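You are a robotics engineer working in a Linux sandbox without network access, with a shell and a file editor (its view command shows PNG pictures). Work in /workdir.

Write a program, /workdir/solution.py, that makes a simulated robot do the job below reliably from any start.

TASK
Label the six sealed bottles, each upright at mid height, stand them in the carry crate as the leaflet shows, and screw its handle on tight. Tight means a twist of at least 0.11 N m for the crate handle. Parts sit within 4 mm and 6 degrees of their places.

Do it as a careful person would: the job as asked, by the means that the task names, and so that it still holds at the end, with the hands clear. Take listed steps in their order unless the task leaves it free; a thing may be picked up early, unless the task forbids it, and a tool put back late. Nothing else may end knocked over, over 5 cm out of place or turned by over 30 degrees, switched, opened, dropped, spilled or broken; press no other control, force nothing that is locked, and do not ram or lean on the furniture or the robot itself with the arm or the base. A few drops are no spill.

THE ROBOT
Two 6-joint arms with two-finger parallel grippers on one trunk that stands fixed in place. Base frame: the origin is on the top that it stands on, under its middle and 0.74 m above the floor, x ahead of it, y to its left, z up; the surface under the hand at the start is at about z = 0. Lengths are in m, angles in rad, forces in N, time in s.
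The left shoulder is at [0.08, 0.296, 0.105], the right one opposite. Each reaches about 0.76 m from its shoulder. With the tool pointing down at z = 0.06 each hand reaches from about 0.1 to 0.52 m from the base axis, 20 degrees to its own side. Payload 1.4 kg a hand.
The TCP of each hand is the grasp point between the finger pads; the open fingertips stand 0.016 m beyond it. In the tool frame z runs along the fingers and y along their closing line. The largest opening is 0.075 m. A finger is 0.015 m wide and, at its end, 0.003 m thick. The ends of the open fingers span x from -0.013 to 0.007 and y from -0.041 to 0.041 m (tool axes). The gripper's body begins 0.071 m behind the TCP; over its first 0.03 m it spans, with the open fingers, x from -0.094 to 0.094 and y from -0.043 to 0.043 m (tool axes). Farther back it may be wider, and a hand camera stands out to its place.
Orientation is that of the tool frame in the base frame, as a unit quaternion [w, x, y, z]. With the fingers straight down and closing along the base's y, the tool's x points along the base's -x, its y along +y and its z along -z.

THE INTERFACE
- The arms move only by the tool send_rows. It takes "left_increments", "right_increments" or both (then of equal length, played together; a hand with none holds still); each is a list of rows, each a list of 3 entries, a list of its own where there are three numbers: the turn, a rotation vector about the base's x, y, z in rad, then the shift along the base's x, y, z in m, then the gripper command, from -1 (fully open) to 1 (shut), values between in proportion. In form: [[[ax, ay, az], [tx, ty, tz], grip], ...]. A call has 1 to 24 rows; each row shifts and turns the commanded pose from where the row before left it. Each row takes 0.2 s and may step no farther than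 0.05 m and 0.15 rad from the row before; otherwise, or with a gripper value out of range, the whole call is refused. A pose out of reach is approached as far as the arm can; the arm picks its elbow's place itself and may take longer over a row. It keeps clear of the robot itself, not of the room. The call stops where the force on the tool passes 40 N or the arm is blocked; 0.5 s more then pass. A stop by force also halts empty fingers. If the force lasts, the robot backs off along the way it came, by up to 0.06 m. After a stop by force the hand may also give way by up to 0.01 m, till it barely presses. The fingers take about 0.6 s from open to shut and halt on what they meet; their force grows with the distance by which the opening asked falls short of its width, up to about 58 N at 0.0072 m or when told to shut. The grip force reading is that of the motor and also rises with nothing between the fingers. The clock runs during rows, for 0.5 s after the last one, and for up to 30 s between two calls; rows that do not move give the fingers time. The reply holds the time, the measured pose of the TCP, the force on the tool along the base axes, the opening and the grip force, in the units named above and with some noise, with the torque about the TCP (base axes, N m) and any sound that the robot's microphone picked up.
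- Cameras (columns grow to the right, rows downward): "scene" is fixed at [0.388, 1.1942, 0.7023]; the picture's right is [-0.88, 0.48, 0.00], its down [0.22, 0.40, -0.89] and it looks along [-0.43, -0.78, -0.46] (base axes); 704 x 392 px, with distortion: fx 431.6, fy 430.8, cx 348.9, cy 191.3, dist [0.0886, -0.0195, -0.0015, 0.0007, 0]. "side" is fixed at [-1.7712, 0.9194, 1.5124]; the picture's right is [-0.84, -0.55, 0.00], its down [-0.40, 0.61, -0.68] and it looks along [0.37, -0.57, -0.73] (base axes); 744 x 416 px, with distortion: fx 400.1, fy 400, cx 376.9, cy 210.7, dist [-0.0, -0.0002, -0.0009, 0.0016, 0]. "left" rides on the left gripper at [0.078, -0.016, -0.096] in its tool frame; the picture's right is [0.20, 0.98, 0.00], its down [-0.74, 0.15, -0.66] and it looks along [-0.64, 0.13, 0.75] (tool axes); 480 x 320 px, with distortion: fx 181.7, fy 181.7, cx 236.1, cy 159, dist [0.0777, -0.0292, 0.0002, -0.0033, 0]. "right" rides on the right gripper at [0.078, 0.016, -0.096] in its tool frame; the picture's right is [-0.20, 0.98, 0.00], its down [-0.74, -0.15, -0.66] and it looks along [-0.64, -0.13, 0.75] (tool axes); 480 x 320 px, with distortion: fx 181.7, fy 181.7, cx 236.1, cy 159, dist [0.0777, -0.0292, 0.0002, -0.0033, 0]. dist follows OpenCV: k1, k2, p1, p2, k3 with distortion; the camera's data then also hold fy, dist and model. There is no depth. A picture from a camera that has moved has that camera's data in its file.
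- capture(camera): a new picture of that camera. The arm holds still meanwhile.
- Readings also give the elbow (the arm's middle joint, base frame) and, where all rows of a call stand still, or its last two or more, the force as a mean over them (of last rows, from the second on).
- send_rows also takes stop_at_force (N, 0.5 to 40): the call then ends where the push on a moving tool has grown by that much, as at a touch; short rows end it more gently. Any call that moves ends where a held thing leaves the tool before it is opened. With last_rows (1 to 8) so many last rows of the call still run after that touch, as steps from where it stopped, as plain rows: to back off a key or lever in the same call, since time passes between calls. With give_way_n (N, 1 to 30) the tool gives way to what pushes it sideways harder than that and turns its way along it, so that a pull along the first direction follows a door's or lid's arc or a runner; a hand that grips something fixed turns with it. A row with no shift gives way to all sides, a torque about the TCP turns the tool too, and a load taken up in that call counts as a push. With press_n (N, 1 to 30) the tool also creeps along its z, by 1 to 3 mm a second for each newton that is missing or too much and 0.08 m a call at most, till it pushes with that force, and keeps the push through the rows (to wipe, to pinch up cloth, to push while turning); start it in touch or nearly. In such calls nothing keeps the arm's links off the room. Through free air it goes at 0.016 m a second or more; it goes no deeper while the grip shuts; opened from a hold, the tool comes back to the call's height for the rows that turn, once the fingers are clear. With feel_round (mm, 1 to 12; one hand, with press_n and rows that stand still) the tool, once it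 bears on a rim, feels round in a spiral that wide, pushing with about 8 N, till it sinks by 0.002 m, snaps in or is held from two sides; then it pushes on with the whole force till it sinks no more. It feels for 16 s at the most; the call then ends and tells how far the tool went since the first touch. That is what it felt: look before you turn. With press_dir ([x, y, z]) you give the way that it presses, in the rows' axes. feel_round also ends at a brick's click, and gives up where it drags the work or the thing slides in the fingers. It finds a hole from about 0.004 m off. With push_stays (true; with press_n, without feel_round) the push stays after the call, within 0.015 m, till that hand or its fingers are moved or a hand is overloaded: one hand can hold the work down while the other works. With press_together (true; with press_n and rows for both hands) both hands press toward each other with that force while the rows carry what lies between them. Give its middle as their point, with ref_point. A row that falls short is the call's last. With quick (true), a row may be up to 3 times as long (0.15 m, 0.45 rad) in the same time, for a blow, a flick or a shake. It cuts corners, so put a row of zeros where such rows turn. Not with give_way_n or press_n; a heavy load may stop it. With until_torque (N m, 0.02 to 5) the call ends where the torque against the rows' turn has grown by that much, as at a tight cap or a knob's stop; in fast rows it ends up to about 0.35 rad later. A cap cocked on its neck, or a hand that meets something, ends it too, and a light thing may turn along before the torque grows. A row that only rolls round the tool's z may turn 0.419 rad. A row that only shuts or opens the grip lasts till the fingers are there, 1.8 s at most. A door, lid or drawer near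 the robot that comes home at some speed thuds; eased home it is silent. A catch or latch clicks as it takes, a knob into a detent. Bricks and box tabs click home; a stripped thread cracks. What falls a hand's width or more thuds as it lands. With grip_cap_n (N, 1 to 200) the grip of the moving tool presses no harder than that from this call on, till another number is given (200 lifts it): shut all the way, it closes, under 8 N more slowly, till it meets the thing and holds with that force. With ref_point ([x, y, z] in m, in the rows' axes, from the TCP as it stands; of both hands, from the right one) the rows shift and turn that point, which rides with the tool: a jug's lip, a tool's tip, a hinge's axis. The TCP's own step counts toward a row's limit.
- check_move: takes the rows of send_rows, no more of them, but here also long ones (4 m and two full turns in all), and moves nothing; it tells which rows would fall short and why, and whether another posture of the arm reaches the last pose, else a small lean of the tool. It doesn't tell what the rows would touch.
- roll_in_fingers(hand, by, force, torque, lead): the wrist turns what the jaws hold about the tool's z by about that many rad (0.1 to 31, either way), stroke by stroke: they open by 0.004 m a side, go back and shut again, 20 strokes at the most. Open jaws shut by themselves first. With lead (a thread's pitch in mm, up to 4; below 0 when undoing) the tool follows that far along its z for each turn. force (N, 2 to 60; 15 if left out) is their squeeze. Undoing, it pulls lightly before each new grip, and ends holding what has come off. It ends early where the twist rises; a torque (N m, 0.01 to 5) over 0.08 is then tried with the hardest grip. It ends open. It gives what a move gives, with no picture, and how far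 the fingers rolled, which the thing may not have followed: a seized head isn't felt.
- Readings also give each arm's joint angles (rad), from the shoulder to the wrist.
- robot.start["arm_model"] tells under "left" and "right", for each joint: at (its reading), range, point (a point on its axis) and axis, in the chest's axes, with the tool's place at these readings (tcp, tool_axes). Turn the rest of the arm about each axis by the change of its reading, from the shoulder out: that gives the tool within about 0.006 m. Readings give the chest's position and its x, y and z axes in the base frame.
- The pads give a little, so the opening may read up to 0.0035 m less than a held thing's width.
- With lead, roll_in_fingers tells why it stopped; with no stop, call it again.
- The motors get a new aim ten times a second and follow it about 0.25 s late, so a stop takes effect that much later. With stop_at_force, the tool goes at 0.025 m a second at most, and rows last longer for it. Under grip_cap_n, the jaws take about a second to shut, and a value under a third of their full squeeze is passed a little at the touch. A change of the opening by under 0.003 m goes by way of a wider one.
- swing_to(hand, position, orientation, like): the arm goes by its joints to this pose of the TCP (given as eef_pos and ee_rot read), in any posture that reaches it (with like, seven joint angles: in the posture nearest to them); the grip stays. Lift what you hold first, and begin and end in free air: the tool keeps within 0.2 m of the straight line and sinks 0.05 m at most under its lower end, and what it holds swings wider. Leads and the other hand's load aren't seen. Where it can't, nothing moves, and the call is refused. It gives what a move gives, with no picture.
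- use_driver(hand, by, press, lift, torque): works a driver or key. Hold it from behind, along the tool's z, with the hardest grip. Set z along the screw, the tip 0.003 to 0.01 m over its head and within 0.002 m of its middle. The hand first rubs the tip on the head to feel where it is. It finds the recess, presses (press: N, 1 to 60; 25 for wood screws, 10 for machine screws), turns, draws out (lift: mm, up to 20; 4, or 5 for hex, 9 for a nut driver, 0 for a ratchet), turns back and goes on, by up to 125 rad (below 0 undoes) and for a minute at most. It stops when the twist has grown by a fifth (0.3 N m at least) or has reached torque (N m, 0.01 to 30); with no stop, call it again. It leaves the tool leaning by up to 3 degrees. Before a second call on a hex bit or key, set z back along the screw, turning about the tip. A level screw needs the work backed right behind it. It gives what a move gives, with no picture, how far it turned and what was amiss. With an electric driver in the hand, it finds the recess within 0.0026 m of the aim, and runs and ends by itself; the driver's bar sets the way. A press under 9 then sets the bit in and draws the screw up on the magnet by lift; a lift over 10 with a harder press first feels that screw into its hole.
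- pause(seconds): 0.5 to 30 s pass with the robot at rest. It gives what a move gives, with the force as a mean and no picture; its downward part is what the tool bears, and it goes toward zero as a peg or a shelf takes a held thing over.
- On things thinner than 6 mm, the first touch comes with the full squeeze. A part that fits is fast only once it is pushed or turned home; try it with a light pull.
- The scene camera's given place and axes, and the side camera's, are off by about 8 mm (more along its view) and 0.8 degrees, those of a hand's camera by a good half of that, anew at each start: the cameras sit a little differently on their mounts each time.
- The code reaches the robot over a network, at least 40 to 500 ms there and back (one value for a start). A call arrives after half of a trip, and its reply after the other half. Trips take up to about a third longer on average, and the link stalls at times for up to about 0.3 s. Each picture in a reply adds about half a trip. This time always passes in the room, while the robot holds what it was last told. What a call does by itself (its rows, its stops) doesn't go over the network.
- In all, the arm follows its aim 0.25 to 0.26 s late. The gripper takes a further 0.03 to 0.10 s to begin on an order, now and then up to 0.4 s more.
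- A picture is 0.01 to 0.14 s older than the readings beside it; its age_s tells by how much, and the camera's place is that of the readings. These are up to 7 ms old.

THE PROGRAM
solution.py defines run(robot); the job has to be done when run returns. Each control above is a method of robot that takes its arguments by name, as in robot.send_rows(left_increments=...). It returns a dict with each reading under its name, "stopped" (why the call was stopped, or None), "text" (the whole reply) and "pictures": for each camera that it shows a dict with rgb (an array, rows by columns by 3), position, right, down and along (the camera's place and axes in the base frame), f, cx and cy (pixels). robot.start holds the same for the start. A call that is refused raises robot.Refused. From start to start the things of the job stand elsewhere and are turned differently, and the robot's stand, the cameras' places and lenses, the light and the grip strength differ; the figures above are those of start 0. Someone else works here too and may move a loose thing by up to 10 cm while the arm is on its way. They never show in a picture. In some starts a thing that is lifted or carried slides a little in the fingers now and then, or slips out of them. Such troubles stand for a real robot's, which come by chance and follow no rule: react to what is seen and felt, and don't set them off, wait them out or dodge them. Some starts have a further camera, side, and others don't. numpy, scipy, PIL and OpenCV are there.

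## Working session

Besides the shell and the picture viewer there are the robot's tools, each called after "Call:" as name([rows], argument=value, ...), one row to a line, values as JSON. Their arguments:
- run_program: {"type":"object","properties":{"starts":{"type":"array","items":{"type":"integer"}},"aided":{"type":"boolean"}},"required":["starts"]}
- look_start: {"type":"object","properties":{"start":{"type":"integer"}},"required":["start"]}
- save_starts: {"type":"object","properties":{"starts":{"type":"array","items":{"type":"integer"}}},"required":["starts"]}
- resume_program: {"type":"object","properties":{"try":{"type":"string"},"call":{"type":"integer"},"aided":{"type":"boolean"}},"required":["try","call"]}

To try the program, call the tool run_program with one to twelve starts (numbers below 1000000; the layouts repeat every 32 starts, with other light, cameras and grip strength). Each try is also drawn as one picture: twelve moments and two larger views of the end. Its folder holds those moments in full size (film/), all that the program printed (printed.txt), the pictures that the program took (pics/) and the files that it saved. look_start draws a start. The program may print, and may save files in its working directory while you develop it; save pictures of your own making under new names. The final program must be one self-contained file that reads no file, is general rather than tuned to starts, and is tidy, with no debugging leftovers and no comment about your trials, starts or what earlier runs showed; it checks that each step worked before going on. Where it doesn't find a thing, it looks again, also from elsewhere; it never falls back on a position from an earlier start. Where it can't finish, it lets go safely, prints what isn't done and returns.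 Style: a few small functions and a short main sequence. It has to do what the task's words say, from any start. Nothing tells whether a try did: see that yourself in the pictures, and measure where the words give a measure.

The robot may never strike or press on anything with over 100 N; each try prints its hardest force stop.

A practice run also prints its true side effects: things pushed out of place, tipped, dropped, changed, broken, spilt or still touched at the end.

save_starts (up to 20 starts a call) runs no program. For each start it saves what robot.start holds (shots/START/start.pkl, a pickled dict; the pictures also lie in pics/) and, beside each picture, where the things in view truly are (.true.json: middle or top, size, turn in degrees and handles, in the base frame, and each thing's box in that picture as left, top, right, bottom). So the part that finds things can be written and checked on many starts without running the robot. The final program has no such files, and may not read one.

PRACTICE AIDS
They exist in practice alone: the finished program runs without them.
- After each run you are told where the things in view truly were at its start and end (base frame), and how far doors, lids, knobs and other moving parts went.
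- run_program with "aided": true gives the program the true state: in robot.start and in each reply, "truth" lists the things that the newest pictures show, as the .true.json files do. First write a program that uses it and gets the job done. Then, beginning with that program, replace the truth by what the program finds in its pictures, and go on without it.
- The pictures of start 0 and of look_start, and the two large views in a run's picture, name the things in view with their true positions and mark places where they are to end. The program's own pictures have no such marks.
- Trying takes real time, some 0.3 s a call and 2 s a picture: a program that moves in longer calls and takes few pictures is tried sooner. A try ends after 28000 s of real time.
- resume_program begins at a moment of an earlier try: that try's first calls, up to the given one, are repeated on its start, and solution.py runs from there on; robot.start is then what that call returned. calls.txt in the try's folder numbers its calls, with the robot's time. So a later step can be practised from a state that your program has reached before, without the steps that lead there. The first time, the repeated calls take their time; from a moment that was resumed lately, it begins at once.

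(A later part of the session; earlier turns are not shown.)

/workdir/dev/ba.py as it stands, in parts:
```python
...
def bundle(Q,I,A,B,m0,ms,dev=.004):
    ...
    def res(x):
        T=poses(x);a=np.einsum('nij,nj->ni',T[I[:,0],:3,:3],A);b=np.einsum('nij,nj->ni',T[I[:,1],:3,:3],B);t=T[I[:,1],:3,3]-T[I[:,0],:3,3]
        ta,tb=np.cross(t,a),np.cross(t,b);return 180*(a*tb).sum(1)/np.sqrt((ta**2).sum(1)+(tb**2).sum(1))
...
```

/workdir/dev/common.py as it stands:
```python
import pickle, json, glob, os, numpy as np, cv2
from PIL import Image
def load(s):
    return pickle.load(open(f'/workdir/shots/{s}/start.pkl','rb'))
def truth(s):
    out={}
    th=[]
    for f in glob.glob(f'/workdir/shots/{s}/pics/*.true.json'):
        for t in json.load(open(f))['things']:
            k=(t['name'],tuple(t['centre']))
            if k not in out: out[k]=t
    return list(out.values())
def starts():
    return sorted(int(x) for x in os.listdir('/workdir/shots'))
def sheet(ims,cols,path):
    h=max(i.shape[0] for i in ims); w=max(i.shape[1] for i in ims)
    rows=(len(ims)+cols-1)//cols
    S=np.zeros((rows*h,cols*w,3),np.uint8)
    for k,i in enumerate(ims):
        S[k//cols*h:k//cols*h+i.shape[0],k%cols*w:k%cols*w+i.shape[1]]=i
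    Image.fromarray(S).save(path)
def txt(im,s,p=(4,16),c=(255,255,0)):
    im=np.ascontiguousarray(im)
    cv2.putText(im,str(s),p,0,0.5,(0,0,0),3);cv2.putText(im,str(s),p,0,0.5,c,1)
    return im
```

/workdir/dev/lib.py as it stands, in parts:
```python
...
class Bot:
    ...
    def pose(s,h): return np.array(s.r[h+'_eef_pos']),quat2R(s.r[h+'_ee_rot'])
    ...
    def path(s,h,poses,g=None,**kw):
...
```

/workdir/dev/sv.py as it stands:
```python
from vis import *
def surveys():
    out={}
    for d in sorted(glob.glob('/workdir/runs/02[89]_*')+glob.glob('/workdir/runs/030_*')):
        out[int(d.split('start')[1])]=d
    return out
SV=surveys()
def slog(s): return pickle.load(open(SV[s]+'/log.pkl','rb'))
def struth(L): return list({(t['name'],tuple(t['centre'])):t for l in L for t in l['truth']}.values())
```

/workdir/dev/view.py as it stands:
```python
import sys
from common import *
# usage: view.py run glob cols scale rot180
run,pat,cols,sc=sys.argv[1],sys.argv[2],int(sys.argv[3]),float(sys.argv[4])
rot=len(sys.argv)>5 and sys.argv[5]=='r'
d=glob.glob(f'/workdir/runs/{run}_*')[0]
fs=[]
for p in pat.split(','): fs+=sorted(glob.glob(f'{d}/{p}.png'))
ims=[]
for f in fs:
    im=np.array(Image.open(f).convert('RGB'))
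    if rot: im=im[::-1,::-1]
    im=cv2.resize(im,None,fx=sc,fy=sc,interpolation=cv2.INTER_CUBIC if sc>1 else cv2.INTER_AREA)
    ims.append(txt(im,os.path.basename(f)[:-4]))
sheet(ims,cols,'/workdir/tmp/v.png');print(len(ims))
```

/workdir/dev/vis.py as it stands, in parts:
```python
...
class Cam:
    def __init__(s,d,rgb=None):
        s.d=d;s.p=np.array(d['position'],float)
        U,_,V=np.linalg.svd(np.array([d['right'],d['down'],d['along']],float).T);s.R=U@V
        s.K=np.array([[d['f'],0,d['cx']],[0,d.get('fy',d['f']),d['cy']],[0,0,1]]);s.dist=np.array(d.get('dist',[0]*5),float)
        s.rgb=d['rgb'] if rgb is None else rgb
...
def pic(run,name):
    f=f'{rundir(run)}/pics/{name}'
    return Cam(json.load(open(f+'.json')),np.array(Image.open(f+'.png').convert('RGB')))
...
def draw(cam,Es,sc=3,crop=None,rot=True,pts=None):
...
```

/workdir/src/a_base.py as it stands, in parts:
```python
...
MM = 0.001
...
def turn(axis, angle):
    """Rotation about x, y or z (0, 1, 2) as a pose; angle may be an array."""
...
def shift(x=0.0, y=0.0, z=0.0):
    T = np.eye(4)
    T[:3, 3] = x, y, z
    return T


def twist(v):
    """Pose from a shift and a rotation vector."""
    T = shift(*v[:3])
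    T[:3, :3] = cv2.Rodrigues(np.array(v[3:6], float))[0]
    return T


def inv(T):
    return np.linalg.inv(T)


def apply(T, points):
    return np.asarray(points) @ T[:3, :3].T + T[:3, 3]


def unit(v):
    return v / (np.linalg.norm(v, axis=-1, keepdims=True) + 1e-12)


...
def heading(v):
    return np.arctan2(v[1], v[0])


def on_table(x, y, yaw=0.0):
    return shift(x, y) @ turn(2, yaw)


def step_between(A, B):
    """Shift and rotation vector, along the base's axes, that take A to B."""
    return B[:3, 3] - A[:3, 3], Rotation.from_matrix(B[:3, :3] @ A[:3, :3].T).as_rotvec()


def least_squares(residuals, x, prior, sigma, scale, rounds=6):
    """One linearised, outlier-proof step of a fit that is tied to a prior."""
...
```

```bash
cd /workdir/src
cat > b_shapes.py <<'E'
# ------------------------------------------------------------------ shapes

def stroke(a, b, spacing=0.005):
    """Points along an edge, each followed by the edge's direction."""
    a, b = np.array(a, float), np.array(b, float)
    n = max(2, int(np.linalg.norm(b - a) / spacing))
    return np.c_[a + np.outer((np.arange(n) + 0.5) / n, b - a), np.tile(unit(b - a), (n, 1))]


def ring(radius, z, n=32):
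    a = np.arange(n) * 2 * np.pi / n
    return np.c_[radius * np.cos(a), radius * np.sin(a), z + 0 * a, -np.sin(a), np.cos(a), 0 * a]


def carried(T, edges):
    return np.c_[apply(T, edges[:, :3]), edges[:, 3:] @ T[:3, :3].T]


class Solid:
    """A box, or a cylinder round the z axis, given by its spans in mm."""

    def __init__(self, x, y, z, is_round=False):
        self.low, self.high = np.sort([x, y, z]).T * MM
        self.is_round = is_round

    def edges(self, eye):
        if self.is_round:
            r, (z0, z1) = self.high[0], (self.low[2], self.high[2])
            spread = np.arccos(min(1, r / np.hypot(*eye[:2])))
            flanks = [r * np.array([np.cos(a), np.sin(a)]) for a in heading(eye) + np.array([spread, -spread])]
            return np.vstack([ring(r, z0), ring(r, z1)] + [stroke([*f, z0], [*f, z1], 0.004) for f in flanks])
        corners = [np.where(c, self.high, self.low) for c in np.ndindex(2, 2, 2)]
        return np.vstack([stroke(a, b) for a, b in combinations(corners, 2)
                          if (a != b).sum() == 1 and np.linalg.norm(a - b) > 0.005])

    def hides(self, points, eye, grow):
        d = eye - points + 1e-9
        a, b = (self.low - grow - points) / d, (self.high + grow - points) / d
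        near, far = np.minimum(a, b).max(1), np.maximum(a, b).min(1)
        if self.is_round:
            p, d = points[:, :2], d[:, :2]
            t = -(p * d).sum(1) / (d * d).sum(1)
            inside = (self.high[0] + grow) ** 2 - ((p + t[:, None] * d) ** 2).sum(1)
            half = np.sqrt(np.maximum(inside, 0) / (d * d).sum(1))
            near, far = np.maximum(near, t - half), np.minimum(far, t + half)
        return np.minimum(far, 1) > np.maximum(near, 0)

    def distance(self, points):
        out = abs(points - (self.low + self.high) / 2) - (self.high - self.low) / 2
        if self.is_round:
            out = np.stack([np.hypot(points[..., 0], points[..., 1]) - self.high[0], out[..., 2]], -1)
        return np.linalg.norm(np.maximum(out, 0), axis=-1) + np.minimum(out.max(-1), 0)


def cylinder(radius, z):
    return Solid((-radius, radius), (-radius, radius), z, True)


def slab(x, y, z):
    return Solid((-x, x), (-y, y), z)


class Shape:
    """What a thing looks like (solids and further edges) and the room it takes."""

    def __init__(self, solids, bulk=None, lines=()):
        self.solids, self.bulk, self.lines = solids, bulk or solids, list(lines)

    def edges(self, eye):
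        edges = np.vstack([s.edges(eye) for s in self.solids] + self.lines)
        return edges[~np.any([s.hides(edges[:, :3], eye, -0.0001) for s in self.solids] + [edges[:, 0] > 9], 0)]


class Thing:
    def __init__(self, shape, pose, colour=None):
        self.shape, self.pose, self.colour = shape, pose, colour

    @property
    def place(self):
        return self.pose[:3, 3]

    def point(self, x=0.0, y=0.0, z=0.0):
        return apply(self.pose, [x, y, z])

    def distance(self, points):
        local = apply(inv(self.pose), points)
        return np.min([s.distance(local) for s in self.shape.bulk], 0)

    def hides(self, points, eye):
        back = inv(self.pose)
        return np.any([s.hides(apply(back, points), apply(back, eye), 0.002) for s in self.shape.bulk], 0)


def label_edges():
    """A label is a shell round the y axis with the bottle's radius; its crown is the origin."""
    a = np.linspace(-0.76, 0.76, 12)
    arc = np.c_[0.0252 * np.sin(a), 0 * a, 0.0252 * (np.cos(a) - 1), np.cos(a), 0 * a, -np.sin(a)]
    half = np.vstack([carried(shift(y=-0.02), arc), stroke([0.0185, -0.02, -0.008], [0.0185, 0.02, -0.008], 0.003)])
    return np.vstack([half, carried(turn(2, np.pi), half)])


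def vee_edges(x):
    return np.vstack([stroke([u, 0, 0.0067], [u, y, 0.0285]) for u in (x - 0.006, x + 0.006) for y in (-0.029, 0.029)])


SIGNS = (1, -1)
SLOTS = [shift(x, y, 0.046) for x in (-0.033, 0.033) for y in (-0.055, 0, 0.055)]
BOTTLE = Shape([cylinder(25, (0, 115)), cylinder(16.7, (137, 157))], [cylinder(25, (0, 128)), cylinder(17, (128, 157))])
LABEL = Shape([], [slab(19, 20, (-8, 0))], [label_edges()])
RACK = Shape([slab(60, 88.5, (0, 8))] + [Solid((29 * s, 37 * s), (-81.5, 81.5), (8, 44.5)) for s in SIGNS],
             [slab(60, 89, (0, 8)), slab(52, 82, (8, 46))])
CRADLE = Shape([slab(75, 36, (0, 6)), Solid((-74, -66), (-20, 20), (6, 35))]
               + [Solid((x - 6, x + 6), (29 * s, 33.6 * s), (6, 28.5)) for x in (-50.7, 35) for s in SIGNS],
               [slab(75, 36, (0, 6)), Solid((-74, -44), (-34, 34), (6, 35)), Solid((29, 41), (-34, 34), (6, 30))],
               [vee_edges(-0.0507), vee_edges(0.035)])
CRATE = Shape([slab(85, 64, (0, 3)), slab(83, 8, (3, 45)), cylinder(4, (45, 62))]
              + [Solid((82.5 * s, 86.3 * s), (-65.7, 65.7), (3, 45)) for s in SIGNS]
              + [Solid((-86.3, 86.3), (62 * s, 65.7 * s), (3, 45)) for s in SIGNS]
              + [Solid((27 * s, 29 * s), (-62, 62), (3, 45)) for s in SIGNS],
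              [slab(86.3, 65.7, (0, 45)), cylinder(4, (45, 62))])
HANDLE = Shape([cylinder(6.5, (0, 138)), slab(29, 7.5, (138, 156))])
STAND = Shape([cylinder(30, (0, 9)), cylinder(18, (9, 40))])
E
cd ../dev; python -c "
import pickle,numpy as np
np.set_printoptions(precision=1,suppress=True,linewidth=170)
for a,b in pickle.load(open('../tmp/O_new.pkl','rb')): print(b*1000)
"; ls ../runs/006_start0/pics | head -40 | tr '\n' ' '; python view.py 006 "017_left,029_*,022_left" 2 1.8 r
```

```text
[84.8 63.8 44.5 86.2 65.8  0.   7.9 44.8 28.3  0.  44.   3.1 46.8  0.8]
[60.3 88.4  8.  32.9  3.9 81.5 44.4]
[ 75.   35.8   5.9 -50.7  35.1   5.9  33.6  28.5   6.7  28.9 -73.5 -66.   19.7  33.7]
[ 29.8   8.7  17.8  39.2   6.4  27.8   6.5 147.5 164.5]
000_left.json 000_left.png 000_right.json 000_right.png 000_scene.json 000_scene.png 000_side.json 000_side.png 003_left.json 003_left.png 005_left.json 005_left.png 008_left.json 008_left.png 010_left.json 010_left.png 012_left.json 012_left.png 015_left.json 015_left.png 017_left.json 017_left.png 019_left.json 019_left.png 022_left.json 022_left.png 024_left.json 024_left.png 026_left.json 026_left.png 029_left.json 029_left.png 030_scene.json 030_scene.png Traceback (most recent call last):
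  File "/workdir/dev/view.py", line 15, in <module>
    sheet(ims,cols,'/workdir/tmp/v.png');print(len(ims))
    ~~~~~^^^^^^^^^^^^^^^^^^^^^^^^^^^^^^^
  File "/workdir/dev/common.py", line 16, in sheet
    h=max(i.shape[0] for i in ims); w=max(i.shape[1] for i in ims)
ValueError: max() iterable argument is empty
```

```bash
cd /workdir/dev; python -c "
from vis import *
c=pic('006','017_left');c2=pic('006','022_left');c3=pic('006','019_left')
sheet([draw(c,[],3.2,(130,110,400,300)),draw(c2,[],2.7,(20,90,340,320))],2,'../tmp/v.png')"
```

```text
(no output)
```

View /workdir/tmp/v.png

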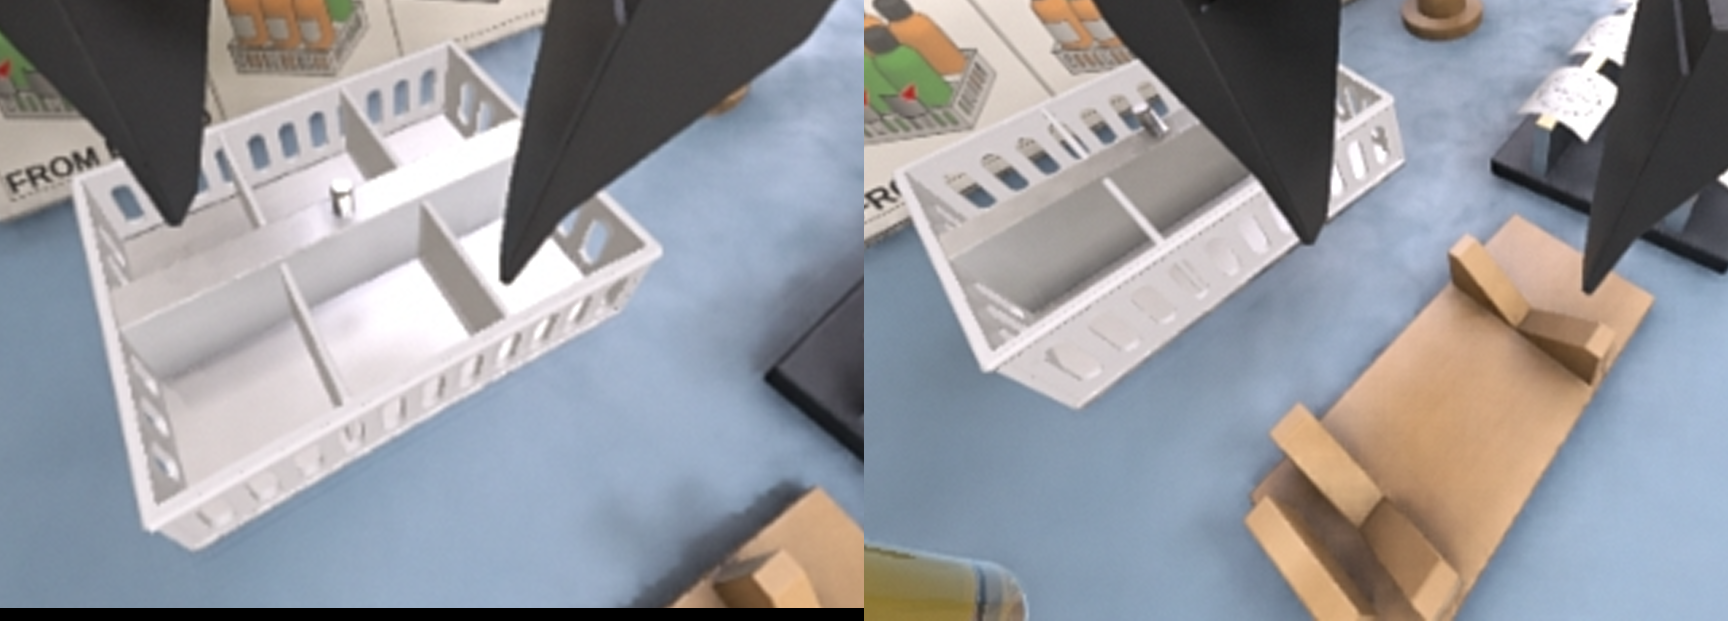

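```bash
cd /workdir/src; cat > c_vision.py <<'E'
# ------------------------------------------------------------------ camera

def camera_pose(right, down, along, position):
    U, _, V = np.linalg.svd(np.array([right, down, along], float).T)
    T = shift(*position)
    T[:3, :3] = U @ V
    return T


MOUNT = camera_pose([0.2025, 0.9793, 0], [-0.7385, 0.1527, -0.6567], [-0.6431, 0.1331, 0.7542],
                    [0.078, -0.0162, -0.0966])
FINGER = np.array([[7.5, 22.3, -50], [7.1, 6.6, -11], [6.9, 2.2, 15],
                   [-6.8, 0, 15.8], [-19.6, 0, 0], [-45.1, 0, -37]]) * MM


def gripper_outline(gap):
    """Edges of the gripper against the background, in tool axes."""
    def part(a, b):
        return stroke(0.9 * a + 0.1 * b, 0.9 * b + 0.1 * a, 0.0025)
    near, far = (FINGER + [0, gap / 2, 0]) * [1, -1, 1], FINGER + [0, gap / 2, 0]
    edges = [part(np.array([0.6, -4, -68.8]) * MM, np.array([0.6, -26, -68.8]) * MM),
             part(far[0] + [-0.0006, 0, -0.018], far[0] + [-0.0006, 0, -0.005])]
    for a in (0, 1, 3, 4):
        edges += [part(far[a], far[a + 1]), part(near[a + 1], near[a])]
    return np.vstack(edges)


def gripper_parts(gap):
    """Corner points of convex pieces that together cover the gripper."""
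    levels = [(-7, 7.5, 2.5, 16), (-28, 7.5, 7, -11), (-55, 8, 23, -50), (-85, 16, 25, -58), (-85, 16, 25, -90)]
    cuts = [np.array([[x, y + gap / 2 / MM, z] for x in (back, front) for y in (0, width)]) * MM
            for back, front, width, z in levels]
    parts = [np.vstack(pair) * [1, s, 1] for pair in zip(cuts, cuts[1:]) for s in SIGNS]
    return parts + [np.array([[x, y, z] for x in (-40, 16) for y in (-45, 45) for z in (-60, -105)]) * MM]


def sample(image, pixels):
    """Image values at an array of pixel positions."""
    flat = pixels.reshape(-1, 2).astype(np.float32)
    padded = np.vstack([flat, np.zeros((-len(flat) % 256 + 256, 2), np.float32)]).reshape(-1, 256, 2)
    values = cv2.remap(image, padded, None, cv2.INTER_LINEAR, borderMode=cv2.BORDER_REPLICATE)
    return values.reshape(-1, *image.shape[2:])[:len(flat)].reshape(pixels.shape[:-1] + image.shape[2:])


class View:
    """A picture of the hand camera and where it was taken from."""

    def __init__(self, picture, gap):
        self.rgb, self.gap = np.asarray(picture["rgb"]), gap
        self.smooth = cv2.GaussianBlur(self.rgb.astype(np.float32), (0, 0), 0.6)
        self.focal = np.array([picture["f"], picture.get("fy", picture["f"])])
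        self.centre = np.array([picture["cx"], picture["cy"]])
        self.dist = np.array(picture.get("dist", np.zeros(5)), float)
        self.q = ik(camera_pose(*(picture[k] for k in ("right", "down", "along", "position"))) @ inv(MOUNT))
        self.place(np.zeros(6), MOUNT)

    def place(self, offsets, mount):
        """Put the camera where the calibration says and mask out the gripper."""
        self.tool = fk(self.q + offsets)
        self.pose = self.tool @ mount
        self.eye, self.back = self.pose[:3, 3], inv(self.pose)
        mask = np.zeros(self.rgb.shape[:2], np.uint8)
        for part in gripper_parts(self.gap):
            cv2.fillConvexPoly(mask, cv2.convexHull(self.pixels(apply(inv(mount), part)).round().astype(np.int32)), 1)
        mask[[0, -1]] = mask[:, [0, -1]] = 1
        self.clear = 1 - cv2.dilate(mask, np.ones((5, 5))).astype(np.float32)

    def pixels(self, points):
        """Pixels of points given in the camera's axes."""
        xy = points[..., :2] / np.maximum(points[..., 2:], 1e-4)
        xy = xy / np.maximum(1, np.linalg.norm(xy, axis=-1, keepdims=True) / 1.8)
        k1, k2, p1, p2, k3 = self.dist
        r2 = (xy ** 2).sum(-1, keepdims=True)
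        skew = 2 * xy.prod(-1, keepdims=True) * [p1, p2] + (r2 + 2 * xy ** 2) * [p2, p1]
        return (xy * (1 + r2 * (k1 + r2 * (k2 + r2 * k3))) + skew) * self.focal + self.centre

    def project(self, points):
        return self.pixels(apply(self.back, points))

    def rays(self, pixels):
        """Directions of pixels in the camera's axes."""
        K = np.vstack([np.c_[np.diag(self.focal), self.centre], [0, 0, 1]])
        xy = cv2.undistortPoints(np.array(pixels, float).reshape(-1, 1, 2), K, self.dist)[:, 0]
        return unit(np.c_[xy, np.ones(len(xy))])

    def shows(self, points, others=()):
        seen = sample(self.clear, self.project(points)) > 0.9
        for other in others:
            seen &= ~other.hides(points, self.eye)
        return seen

    def normals(self, edges):
        at = self.project(edges[:, :3])
        along = unit(self.project(edges[:, :3] + 1e-4 * edges[:, 3:]) - at)
        return at, along[:, ::-1] * [-1, 1]

    def match(self, edges, span, image=None, least=6.0):
        """The strongest picture edge within span pixels of each model point: place, normal, found."""
        at, normal = self.normals(edges)
        s = np.arange(-span - 1, span + 1.01, 0.5)
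        across = at[:, None] + s[:, None] * normal[:, None]
        along = (normal[:, ::-1] * [1, -1])[:, None]
        values = sum(sample(self.smooth if image is None else image, across + k * along) for k in (-1, 0, 1)) / 3
        rise, s = values[:, 2:] - values[:, :-2], s[1:-1]
        strength = np.linalg.norm(rise, axis=2) if rise.ndim == 3 else rise
        k = np.clip(np.argmax(strength * (1 - 0.5 * (s / span) ** 2), 1), 1, len(s) - 2)
        a, b, c = (strength[np.arange(len(k)), k + j] for j in (-1, 0, 1))
        offset = s[k] + 0.5 * np.clip((a - c) / (2 * (a - 2 * b + c) - 1e-9), -1, 1)
        return at + offset[:, None] * normal, normal, (b > least) & (b >= a) & (b >= c)


# ------------------------------------------------------------- calibration

def find_mount(views):
    """Where the camera really sits, from the gripper's outline in the median picture."""
    view = views[0]
    median = np.median([v.smooth.mean(2) for v in views], 0).astype(np.float32)
    outline = gripper_outline(view.gap)
    world = carried(view.pose @ inv(MOUNT), outline)
    normal = view.normals(world)[1]
    moves = (np.array(list(np.ndindex(21, 21, 21))) - 10) * 0.0016
    at = view.pixels(apply(inv(MOUNT), outline[:, :3] - moves[:, None]))
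    contrast = np.log((sample(median, at + 2 * normal) + 10) / (sample(median, at - 2 * normal) + 10))
    x = np.r_[moves[np.clip(contrast, -0.5, 0.5).mean(1).argmax()], 0, 0, 0]

    def mount(x):
        return shift(*(MOUNT[:3, 3] + x[:3])) @ twist(np.r_[0, 0, 0, x[3:]]) @ shift(*-MOUNT[:3, 3]) @ MOUNT

    for span in (5, 3, 2, 2):
        at, normal, ok = view.match(carried(view.pose @ inv(mount(x)), outline), span, median, 3)
        x, _ = least_squares(lambda x: ((view.pixels(apply(inv(mount(x)), outline[:, :3])) - at) * normal).sum(1)[ok],
                             x, 0 * x, [0.008] * 3 + [0.01] * 3, span * 0.3)
    return mount(x)


def feature_matches(views):
    """Rows of (view, other view, ray, other ray) for features that two views share."""
    sift, found, rows = cv2.SIFT_create(contrastThreshold=0.015), [], []
    for view in views:
        mask = cv2.erode(view.clear.astype(np.uint8), np.ones((9, 9)))
        points, codes = sift.detectAndCompute(cv2.cvtColor(view.rgb, cv2.COLOR_RGB2GRAY), mask)
        found.append((view.rays([p.pt for p in points]), codes) if len(points) > 2 else None)
    for i, j in combinations(range(len(views)), 2):
        if found[i] and found[j] and views[i].pose[:3, 2] @ views[j].pose[:3, 2] > 0:
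            rows += [[i, j, *found[i][0][a.queryIdx], *found[j][0][a.trainIdx]]
                     for a, b in cv2.BFMatcher().knnMatch(found[i][1], found[j][1], k=2)
                     if a.distance < 0.75 * b.distance]
    return np.array(rows)


def calibrate(views):
    """Find the camera's mount and the errors of the joint readings; place the views."""
    mount = find_mount(views)
    for view in views:
        view.place(np.zeros(6), mount)
    rows, q = feature_matches(views), np.array([v.q for v in views])
    first, second = rows[:, :2].T.astype(int)

    def misses(x):
        T = fk(q + x[:6] + x[6:].reshape(-1, 6)) @ mount
        a = np.einsum("nij,nj->ni", T[first, :3, :3], rows[:, 2:5])
        b = np.einsum("nij,nj->ni", T[second, :3, :3], rows[:, 5:])
        base = T[second, :3, 3] - T[first, :3, 3]
        ta, tb = np.cross(base, a), np.cross(base, b)
        return views[0].focal[0] * (a * tb).sum(1) / np.sqrt((ta ** 2 + tb ** 2).sum(1) + 1e-12)

    x = np.zeros(6 + q.size)
    for scale in (6, 3, 1.5, 0.8, 0.5, 0.4):
        sigma = np.r_[1e-4, 0.04, 0.04, 0.04, 0.06, 0.1, np.full(q.size, 0.002 if scale > 2 else 0.008)]
        x, _ = least_squares(misses, x, 0 * x, sigma, scale)
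    for view, own in zip(views, x[6:].reshape(-1, 6)):
        view.place(x[:6] + own, mount)
    return x[:6], mount


# ---------------------------------------------------------------- edge fit

def fit_edges(parts, views, pose_of, sigma, spans, others=()):
    """Move a model onto the pictures' edges.

    parts are (shape, place in the model) and pose_of turns the unknowns into the
    model's pose. Gives that pose and, per point in view, whether an edge lies on it.
    """
    x, hits = np.zeros(len(sigma)), np.zeros(0, bool)
    for span in spans:
        pose, found = pose_of(x), []
        for view in views:
            edges = np.vstack([carried(T, shape.edges(apply(inv(pose @ T), view.eye))) for shape, T in parts])
            edges = edges[view.shows(apply(pose, edges[:, :3]), others)]
            if len(edges):
                found.append((view, edges[:, :3], *view.match(carried(pose, edges), span)))
        if not found:
            break
        ok = np.concatenate([f[-1] for f in found])

        def misses(x):
            T = pose_of(x)
            return np.concatenate([((v.project(apply(T, p)) - at) * n).sum(1) for v, p, at, n, _ in found])[ok]

        x, r = least_squares(misses, x, 0 * x, sigma, max(0.4, span * 0.2))
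        hits = ok.copy()
        hits[ok] = abs(r) < 0.8
    return pose_of(x), hits
E
cd ../dev; cat > build.py <<'E'
import glob,sys
def source(): return '\n\n'.join(open(f).read().rstrip('\n')+'\n' for f in sorted(glob.glob('/workdir/src/[a-z]_*.py')))
def load():
    import types
    s=source();open('/workdir/tmp/main.py','w').write(s);m=types.ModuleType('main');exec(compile(s,'/workdir/tmp/main.py','exec'),m.__dict__);sys.modules['main']=m;return m
E
cat > dv.py <<'E'
import build;M=build.load()
from main import *
from sv import slog,struth,SV,pickle,sheet,txt,glob,os
import time
np.set_printoptions(precision=2,suppress=True,linewidth=170)
def sviews(s,fresh=False):
    L=slog(s);V=[View(l['pic'],l['r']['left_finger_gap']) for l in L];f=f'/workdir/tmp/cal_{s}.pkl'
    if fresh or not os.path.exists(f):
        off,mount=calibrate(V);pickle.dump((off,mount,[ik(v.tool)-v.q for v in V]),open(f,'wb'))
    off,mount,own=pickle.load(open(f,'rb'))
    for v,o in zip(V,own): v.place(o,mount)
    return V,struth(L),off,mount
def tpose(t,dy=0): return on_table(*t['centre'][:2],(t['yaw']+dy)*DEG)
def named(T,n): return [t for t in T if t['name']==n]
def overlay(v,pts=(),sc=2,crop=None,mask=False,cols=((255,0,255),(0,255,0),(255,255,0),(0,255,255))):
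    im=v.rgb.copy()
    if mask: im[v.clear<.5]//=2
    im=cv2.resize(im,None,fx=sc,fy=sc,interpolation=cv2.INTER_CUBIC)
    for k,P in enumerate(pts):
        if len(P)==0: continue
        for u in (v.project(P[:,:3]) if P.shape[1]>2 else P): cv2.circle(im,tuple((((u+.5)*sc-.5)*8).round().astype(int).tolist()),7,cols[k%len(cols)],-1,16,3)
    im=im[::-1,::-1]
    if crop: im=im[int(crop[1]*sc):int(crop[3]*sc),int(crop[0]*sc):int(crop[2]*sc)]
    return np.ascontiguousarray(im)
def vis_edges(v,shape,T,others=()):
    E=carried(T,shape.edges(apply(inv(T),v.eye)));return E[v.shows(E[:,:3],others)]
E
cat > evalcal.py <<'E'
from dv import *
for s in SV:
    t=time.time();V,T,off,mount=sviews(s,True);t=time.time()-t
    lb=named(T,'sticky label');o=[];P=[]
    items=[([(CRATE,np.eye(4))],tpose(named(T,'carry crate')[0]))]
    if len(lb)==6: items.append(([(RACK,np.eye(4))]+[(LABEL,S) for S in SLOTS],on_table(*np.mean([t['centre'][:2] for t in lb],0),lb[0]['yaw']*DEG)))
    items+=[([(CRADLE,np.eye(4))],tpose(t)) for t in named(T,'bottle cradle')]
    for parts,T0 in items:
        Tn,h=fit_edges(parts,V,lambda x:shift(*x[:3])@T0@twist(np.r_[0,0,0,x[3:]]),[.02]*3+[.03]*3,(8,6,5,4,3,2,1.5))
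        d,w=step_between(T0,Tn);o.append('%s %s %.2f'%((d*1000).round().astype(int),(w/DEG).round(1),h.mean()))
    print(s,(off[1:]/DEG).round(1),' | '.join(o))
E
time python evalcal.py
```

```text
32 [-0.7  1.4  1.2  1.4 -0.3] [-6  6 -3] [-0.   0.7  0.3] 0.53 | [-5  5 -3] [-0.4  1.   0.2] 0.58
34 [ 0.1 -0.1  0.5  0.9  2.6] [ 2  3 -3] [0.5 0.6 0.1] 0.60 | [ 1  0 -4] [-0.3  0.3 -0.4] 0.61 | [ 1  3 -3] [-0.2  0.4  0.1] 0.56
35 [ 2.5 -2.3 -0.1 -2.   1.2] [ 14  -5 -11] [ 0.2 -0.  -0.9] 0.48 | [ 4 -8 -4] [-1.2  2.2 -1.1] 0.49 | [ 9 -2 -6] [-2.5  1.4 -1.8] 0.42
36 [ 1.5 -3.1  3.4  0.7 -1.4] [-5  6  4] [0.9 1.3 0.6] 0.57 | [-6  3  5] [-0.2  1.2 -0.1] 0.53 | [-6  6  7] [-1.   1.1  0.1] 0.55
37 [ 0.2 -2.5  1.1 -1.1  0.1] [-1 -4  7] [-0.3  1.2 -0.8] 0.48 | [-5  1  8] [ 0.2  1.2 -1.6] 0.51 | [ 0 -1  8] [ 0.7  1.3 -0.4] 0.41
38 [ 0.9 -2.2 -2.2 -0.2  3.1] [15 -6  1] [-0.8  1.3 -0.7] 0.62 | [-2 -6 -3] [-0.8  0.6 -0.6] 0.31 | [11 -4  1] [-1.2 -1.9  3.2] 0.33
39 [-1.2  0.1 -1.7  1.9 -2.8] [ 7 10  3] [ 1.5 -0.3  0.6] 0.46 | [2 2 0] [ 2.5 -1.1  1.8] 0.34 | [ 7 10  4] [1.  1.1 1. ] 0.46
40 [ 0.1 -1.1  0.2 -1.2 -0.3] [ 3 -4  1] [-0.6  0.6 -1. ] 0.56 | [ 1 -5  1] [-0.8 -0.1 -0.3] 0.48 | [ 2 -1  3] [-0.3  1.5 -0.4] 0.51
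41 [1.1 1.1 2.2 0.7 3.3] [10 -6 -9] [-0.8 -5.4  0.2] 0.24 | [  7 -16 -17] [-0.5  1.5 -1.4] 0.22 | [-6 -4 -6] [-0.3 -1.5 -2.6] 0.19
42 [ 1.3  0.3  1.  -0.6  0.9] [  0   1 -14] [0.5 0.2 0.3] 0.50 | [ -2  -6 -13] [-0.5  0.5 -0.1] 0.45 | [ -5   3 -11] [-1.4  1.4 -0.2] 0.47
43 [-0.   1.8 -0.6 -0.8 -5. ] [ -4   0 -10] [-0.6  1.5  0.1] 0.57 | [-4  1 -8] [ 0.   0.9 -0.4] 0.54 | [-4  2 -7] [-0.6  2.2  0. ] 0.53
45 [-1.  -0.1  0.1 -5.8 -2.5] [ -8 -12   4] [-0.9  1.6 -1.9] 0.54 | [-8 -2  0] [4.  1.4 2.1] 0.29 | [-6 -6  3] [-2.9  0.3 -1.8] 0.35
46 [ 1.8 -2.2  1.9  0.   2.1] [ 3 -1 -4] [ 0.3  1.  -0.1] 0.43 | [-1 -3  1] [-0.6  0.7 -0.6] 0.43 | [-1  0  0] [-1.3  1.2 -0.5] 0.48
47 [0.4 0.1 1.2 1.1 0.3] [-3  5 -5] [0.9 0.7 0.6] 0.49 | [-4  2 -3] [-0.4  1.4  0.4] 0.53 | [-5  4 -3] [-0.6  1.1  0.5] 0.51
48 [ 1.9 -1.6  2.1 -1.5  0.2] [-2 -7 -6] [-0.5  1.2 -1.1] 0.55 | [-7 -7 -3] [-0.4  1.  -0.8] 0.58 | [-5 -3 -1] [-1.2  2.  -0.7] 0.53
49 [ 0.6  0.1 -0.6  0.6  3.6] [ 1 -1 -7] [ 0.2  1.8 -0. ] 0.57 | [ 0 -2 -7] [-0.1  1.5 -0.6] 0.57 | [ 0 -1 -4] [-0.   1.7  0.3] 0.52
50 [ 0.6  1.6 -0.9 -0.5  1.6] [  1  -2 -17] [-0.1  0.1  0.3] 0.45 | [ -2  -5 -13] [-1.2  1.1 -0.2] 0.35 | [ -2   0 -12] [-0.5  2.9  0.2] 0.39
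51 [-0.6  1.4  0.4 -0.9 -1.3] [-8 -2 -5] [-0.3  2.  -0.6] 0.53 | [-8 -1 -5] [-0.3  0.3 -0.4] 0.58 | [-6  0 -2] [-0.6  0.8 -0.4] 0.48
52 [ 2.5 -1.2  0.6 -1.8 -2.3] [  6  -4 -14] [ 0.1  0.9 -1.3] 0.38 | [ -1  -8 -11] [-0.   1.1 -1. ] 0.40 | [ 2  2 -9] [-0.8  0.3 -0.7] 0.35
53 [ 2.3 -2.2  2.9 -1.2  2.3] [ 3 -8 -4] [ 0.2 -0.7 -1.2] 0.39 | [-4  1  2] [ 0.5 -0.3 -0.7] 0.35 | [-1 -6 -4] [-1.7  0.5 -0.7] 0.36
54 [-0.8  2.1  0.4 -0.8  0. ] [ -5   0 -12] [ 0.1  0.9 -0. ] 0.49 | [ -4   0 -11] [0.5 1.6 0.5] 0.53 | [-4  0 -8] [1.  1.7 1. ] 0.45
55 [-0.2  0.7  2.  -1.2 -2.4] [-11  -5  -3] [-0.4  2.2 -1.3] 0.44 | [ 1 -7 -7] [-1.4 -0.6 -0.3] 0.22
56 [-0.4  0.6 -3.2  1.3 -0.9] [14  7 -4] [ 0.1 -0.4 -0. ] 0.51 | [ 7  8 -4] [ 1.2 -2.6  1.6] 0.23 | [13  2 -5] [4.5 0.3 3.1] 0.28
57 [ 2.7 -2.8  0.6 -0.6  2.1] [ 18   1 -11] [ 0.2 -0.7  1.2] 0.35 | [10 -9 -7] [-1.5  1.4 -0.9] 0.32 | [10  4 -8] [-1.4  0.5  0. ] 0.31
58 [ 3.7 -4.2  4.  -1.5  1.3] [ 5 -1 -3] [-2.3  0.8 -1.8] 0.36 | [-2 -1 -5] [ 2.5 -0.6  0.1] 0.32 | [ 1  2 -3] [-2.2 -0.7 -1.1] 0.37
59 [ 0.3  0.1  1.9 -2.2  3.3] [ -8 -10  -4] [-0.6  1.3 -1. ] 0.58 | [ -4 -12  -8] [-0.5  3.2 -1.8] 0.27 | [-9 -5 -1] [-0.3  1.6 -0.7] 0.44
60 [ 0.3  1.3  2.8 -0.3  1.9] [  3   4 -11] [-2.3  2.3 -1.6] 0.28 | [ -2  -9 -18] [-0.9  3.6 -0.8] 0.24 | [-13   1  -7] [ 0.1  1.9 -0.2] 0.48
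61 [ 1.8 -2.1  0.2 -1.8 -3. ] [10 -4 -5] [-0.3 -0.1 -0.5] 0.55 | [ 4 -9 -4] [-1.1  0.2 -0.7] 0.47 | [ 6 -3 -3] [-1.8  1.5 -0.2] 0.50
62 [ 0.4  1.2  1.1 -1.1  1.3] [-8 -3 -7] [-0.4  1.3 -0.5] 0.54 | [ -1  -9 -14] [-1.1  6.3 -0.9] 0.26 | [-9 -1 -5] [-0.7  1.9 -0.5] 0.51
63 [-0.5  1.6  2.1  3.8  2.1] [-8  7 -6] [0.1 0.5 0.8] 0.37 | [-7  5 -7] [-0.1  0.   1.1] 0.46 | [-10   5  -5] [ 0.2  1.5 -0.4] 0.29
70 [ 0.9 -2.  -2.2 -0.2  3.3] [16 -6  1] [-1.   1.  -0.4] 0.61 | [ 0 -7 -5] [-0.6  0.4 -0.2] 0.29 | [15 -4  2] [-0.7  0.4  0.8] 0.42
72 [ 2.  -1.3 -1.  -0.7  0.2] [ 17  -4 -12] [-0.4 -0.2 -0.7] 0.47 | [ 13 -12 -11] [-1.4 -0.3 -0.3] 0.46 | [ 12  -2 -10] [-1.5  0.5 -0.4] 0.38
76 [ 1.2  0.7 -0.1  3.4 -2.4] [  5   8 -16] [-0.7  1.   0.4] 0.51 | [  4   4 -14] [-0.4  0.7  0.1] 0.54 | [  2   3 -13] [5.1 0.3 1.4] 0.29
real	4m23.851s
user	5m8.257s
sys	0m5.809s
```

```bash
cd /workdir/dev; cat > t1.py <<'E'
from dv import *
ims=[]
for s in (42,50,57,72,41,76):
    V,T,off,mount=sviews(s);rows=feature_matches(V);i,j=rows[:,:2].T.astype(int);P=np.array([v.pose for v in V])
    a=np.einsum('nij,nj->ni',P[i,:3,:3],rows[:,2:5]);b=np.einsum('nij,nj->ni',P[j,:3,:3],rows[:,5:]);t=P[j,:3,3]-P[i,:3,3]
    n=np.cross(a,b);d=(np.cross(t,b)*n).sum(1)/(n*n).sum(1);X=P[i,:3,3]+d[:,None]*a;miss=abs((t*unit(n)).sum(1))
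    col=np.array([sample(cv2.GaussianBlur(V[k].smooth,(0,0),2),V[k].pixels(r[None]))[0] for k,r in zip(i,rows[:,2:5])])
    ok=(miss<.002)&(d>.05)&(d<.9)&(np.linalg.norm(n,axis=1)>.12);blue=col[:,2]>col[:,0]+8
    print(s,ok.sum(),(ok&blue).sum(),np.histogram(X[ok&blue,2],np.arange(-.03,.031,.004))[0],np.histogram(X[ok&~blue,2],np.arange(-.03,.031,.004))[0])
    k=5;m=ok&blue&((i==k)|(j==k));ims.append(overlay(V[k],[X[m]],1.2,mask=True))
sheet(ims,3,'../tmp/v.png')
E
python t1.py
```

```text
42 1043 62 [ 3  7 26 12  6  2  1  1  1  0  0  0  0  0  0] [ 1  0  1  4  7 14  9 18 15 21 17 33 23 40 46]
50 1354 55 [ 3  4 19  9  5  1  2  2  1  0  0  0  0  0  1] [ 1  3  2  3  5 16 14 11 10  6 21 24 38 41 40]
57 1444 61 [ 0 10  8  9 14  6  1  0  1  0  0  2  1  0  2] [ 0  3  4  1  4 16 14  5 12 10 19 22 25 50 49]
72 1162 40 [0 5 2 9 3 3 0 1 2 0 0 0 1 0 1] [ 1  0  1  3  6  8 16  1 14  8  8 18 39 49 36]
41 583 171 [ 1  0  0  2  3 10 12  1  9  1  0  5  3  4 15] [ 0  0  0  1  4  1  2  6  5  7  1  4 12 17 29]
76 767 48 [1 3 7 5 6 2 0 0 1 6 0 2 3 0 6] [ 0  1  1  3  4  5  9 10  7  3 18 13 21 16 47]
```

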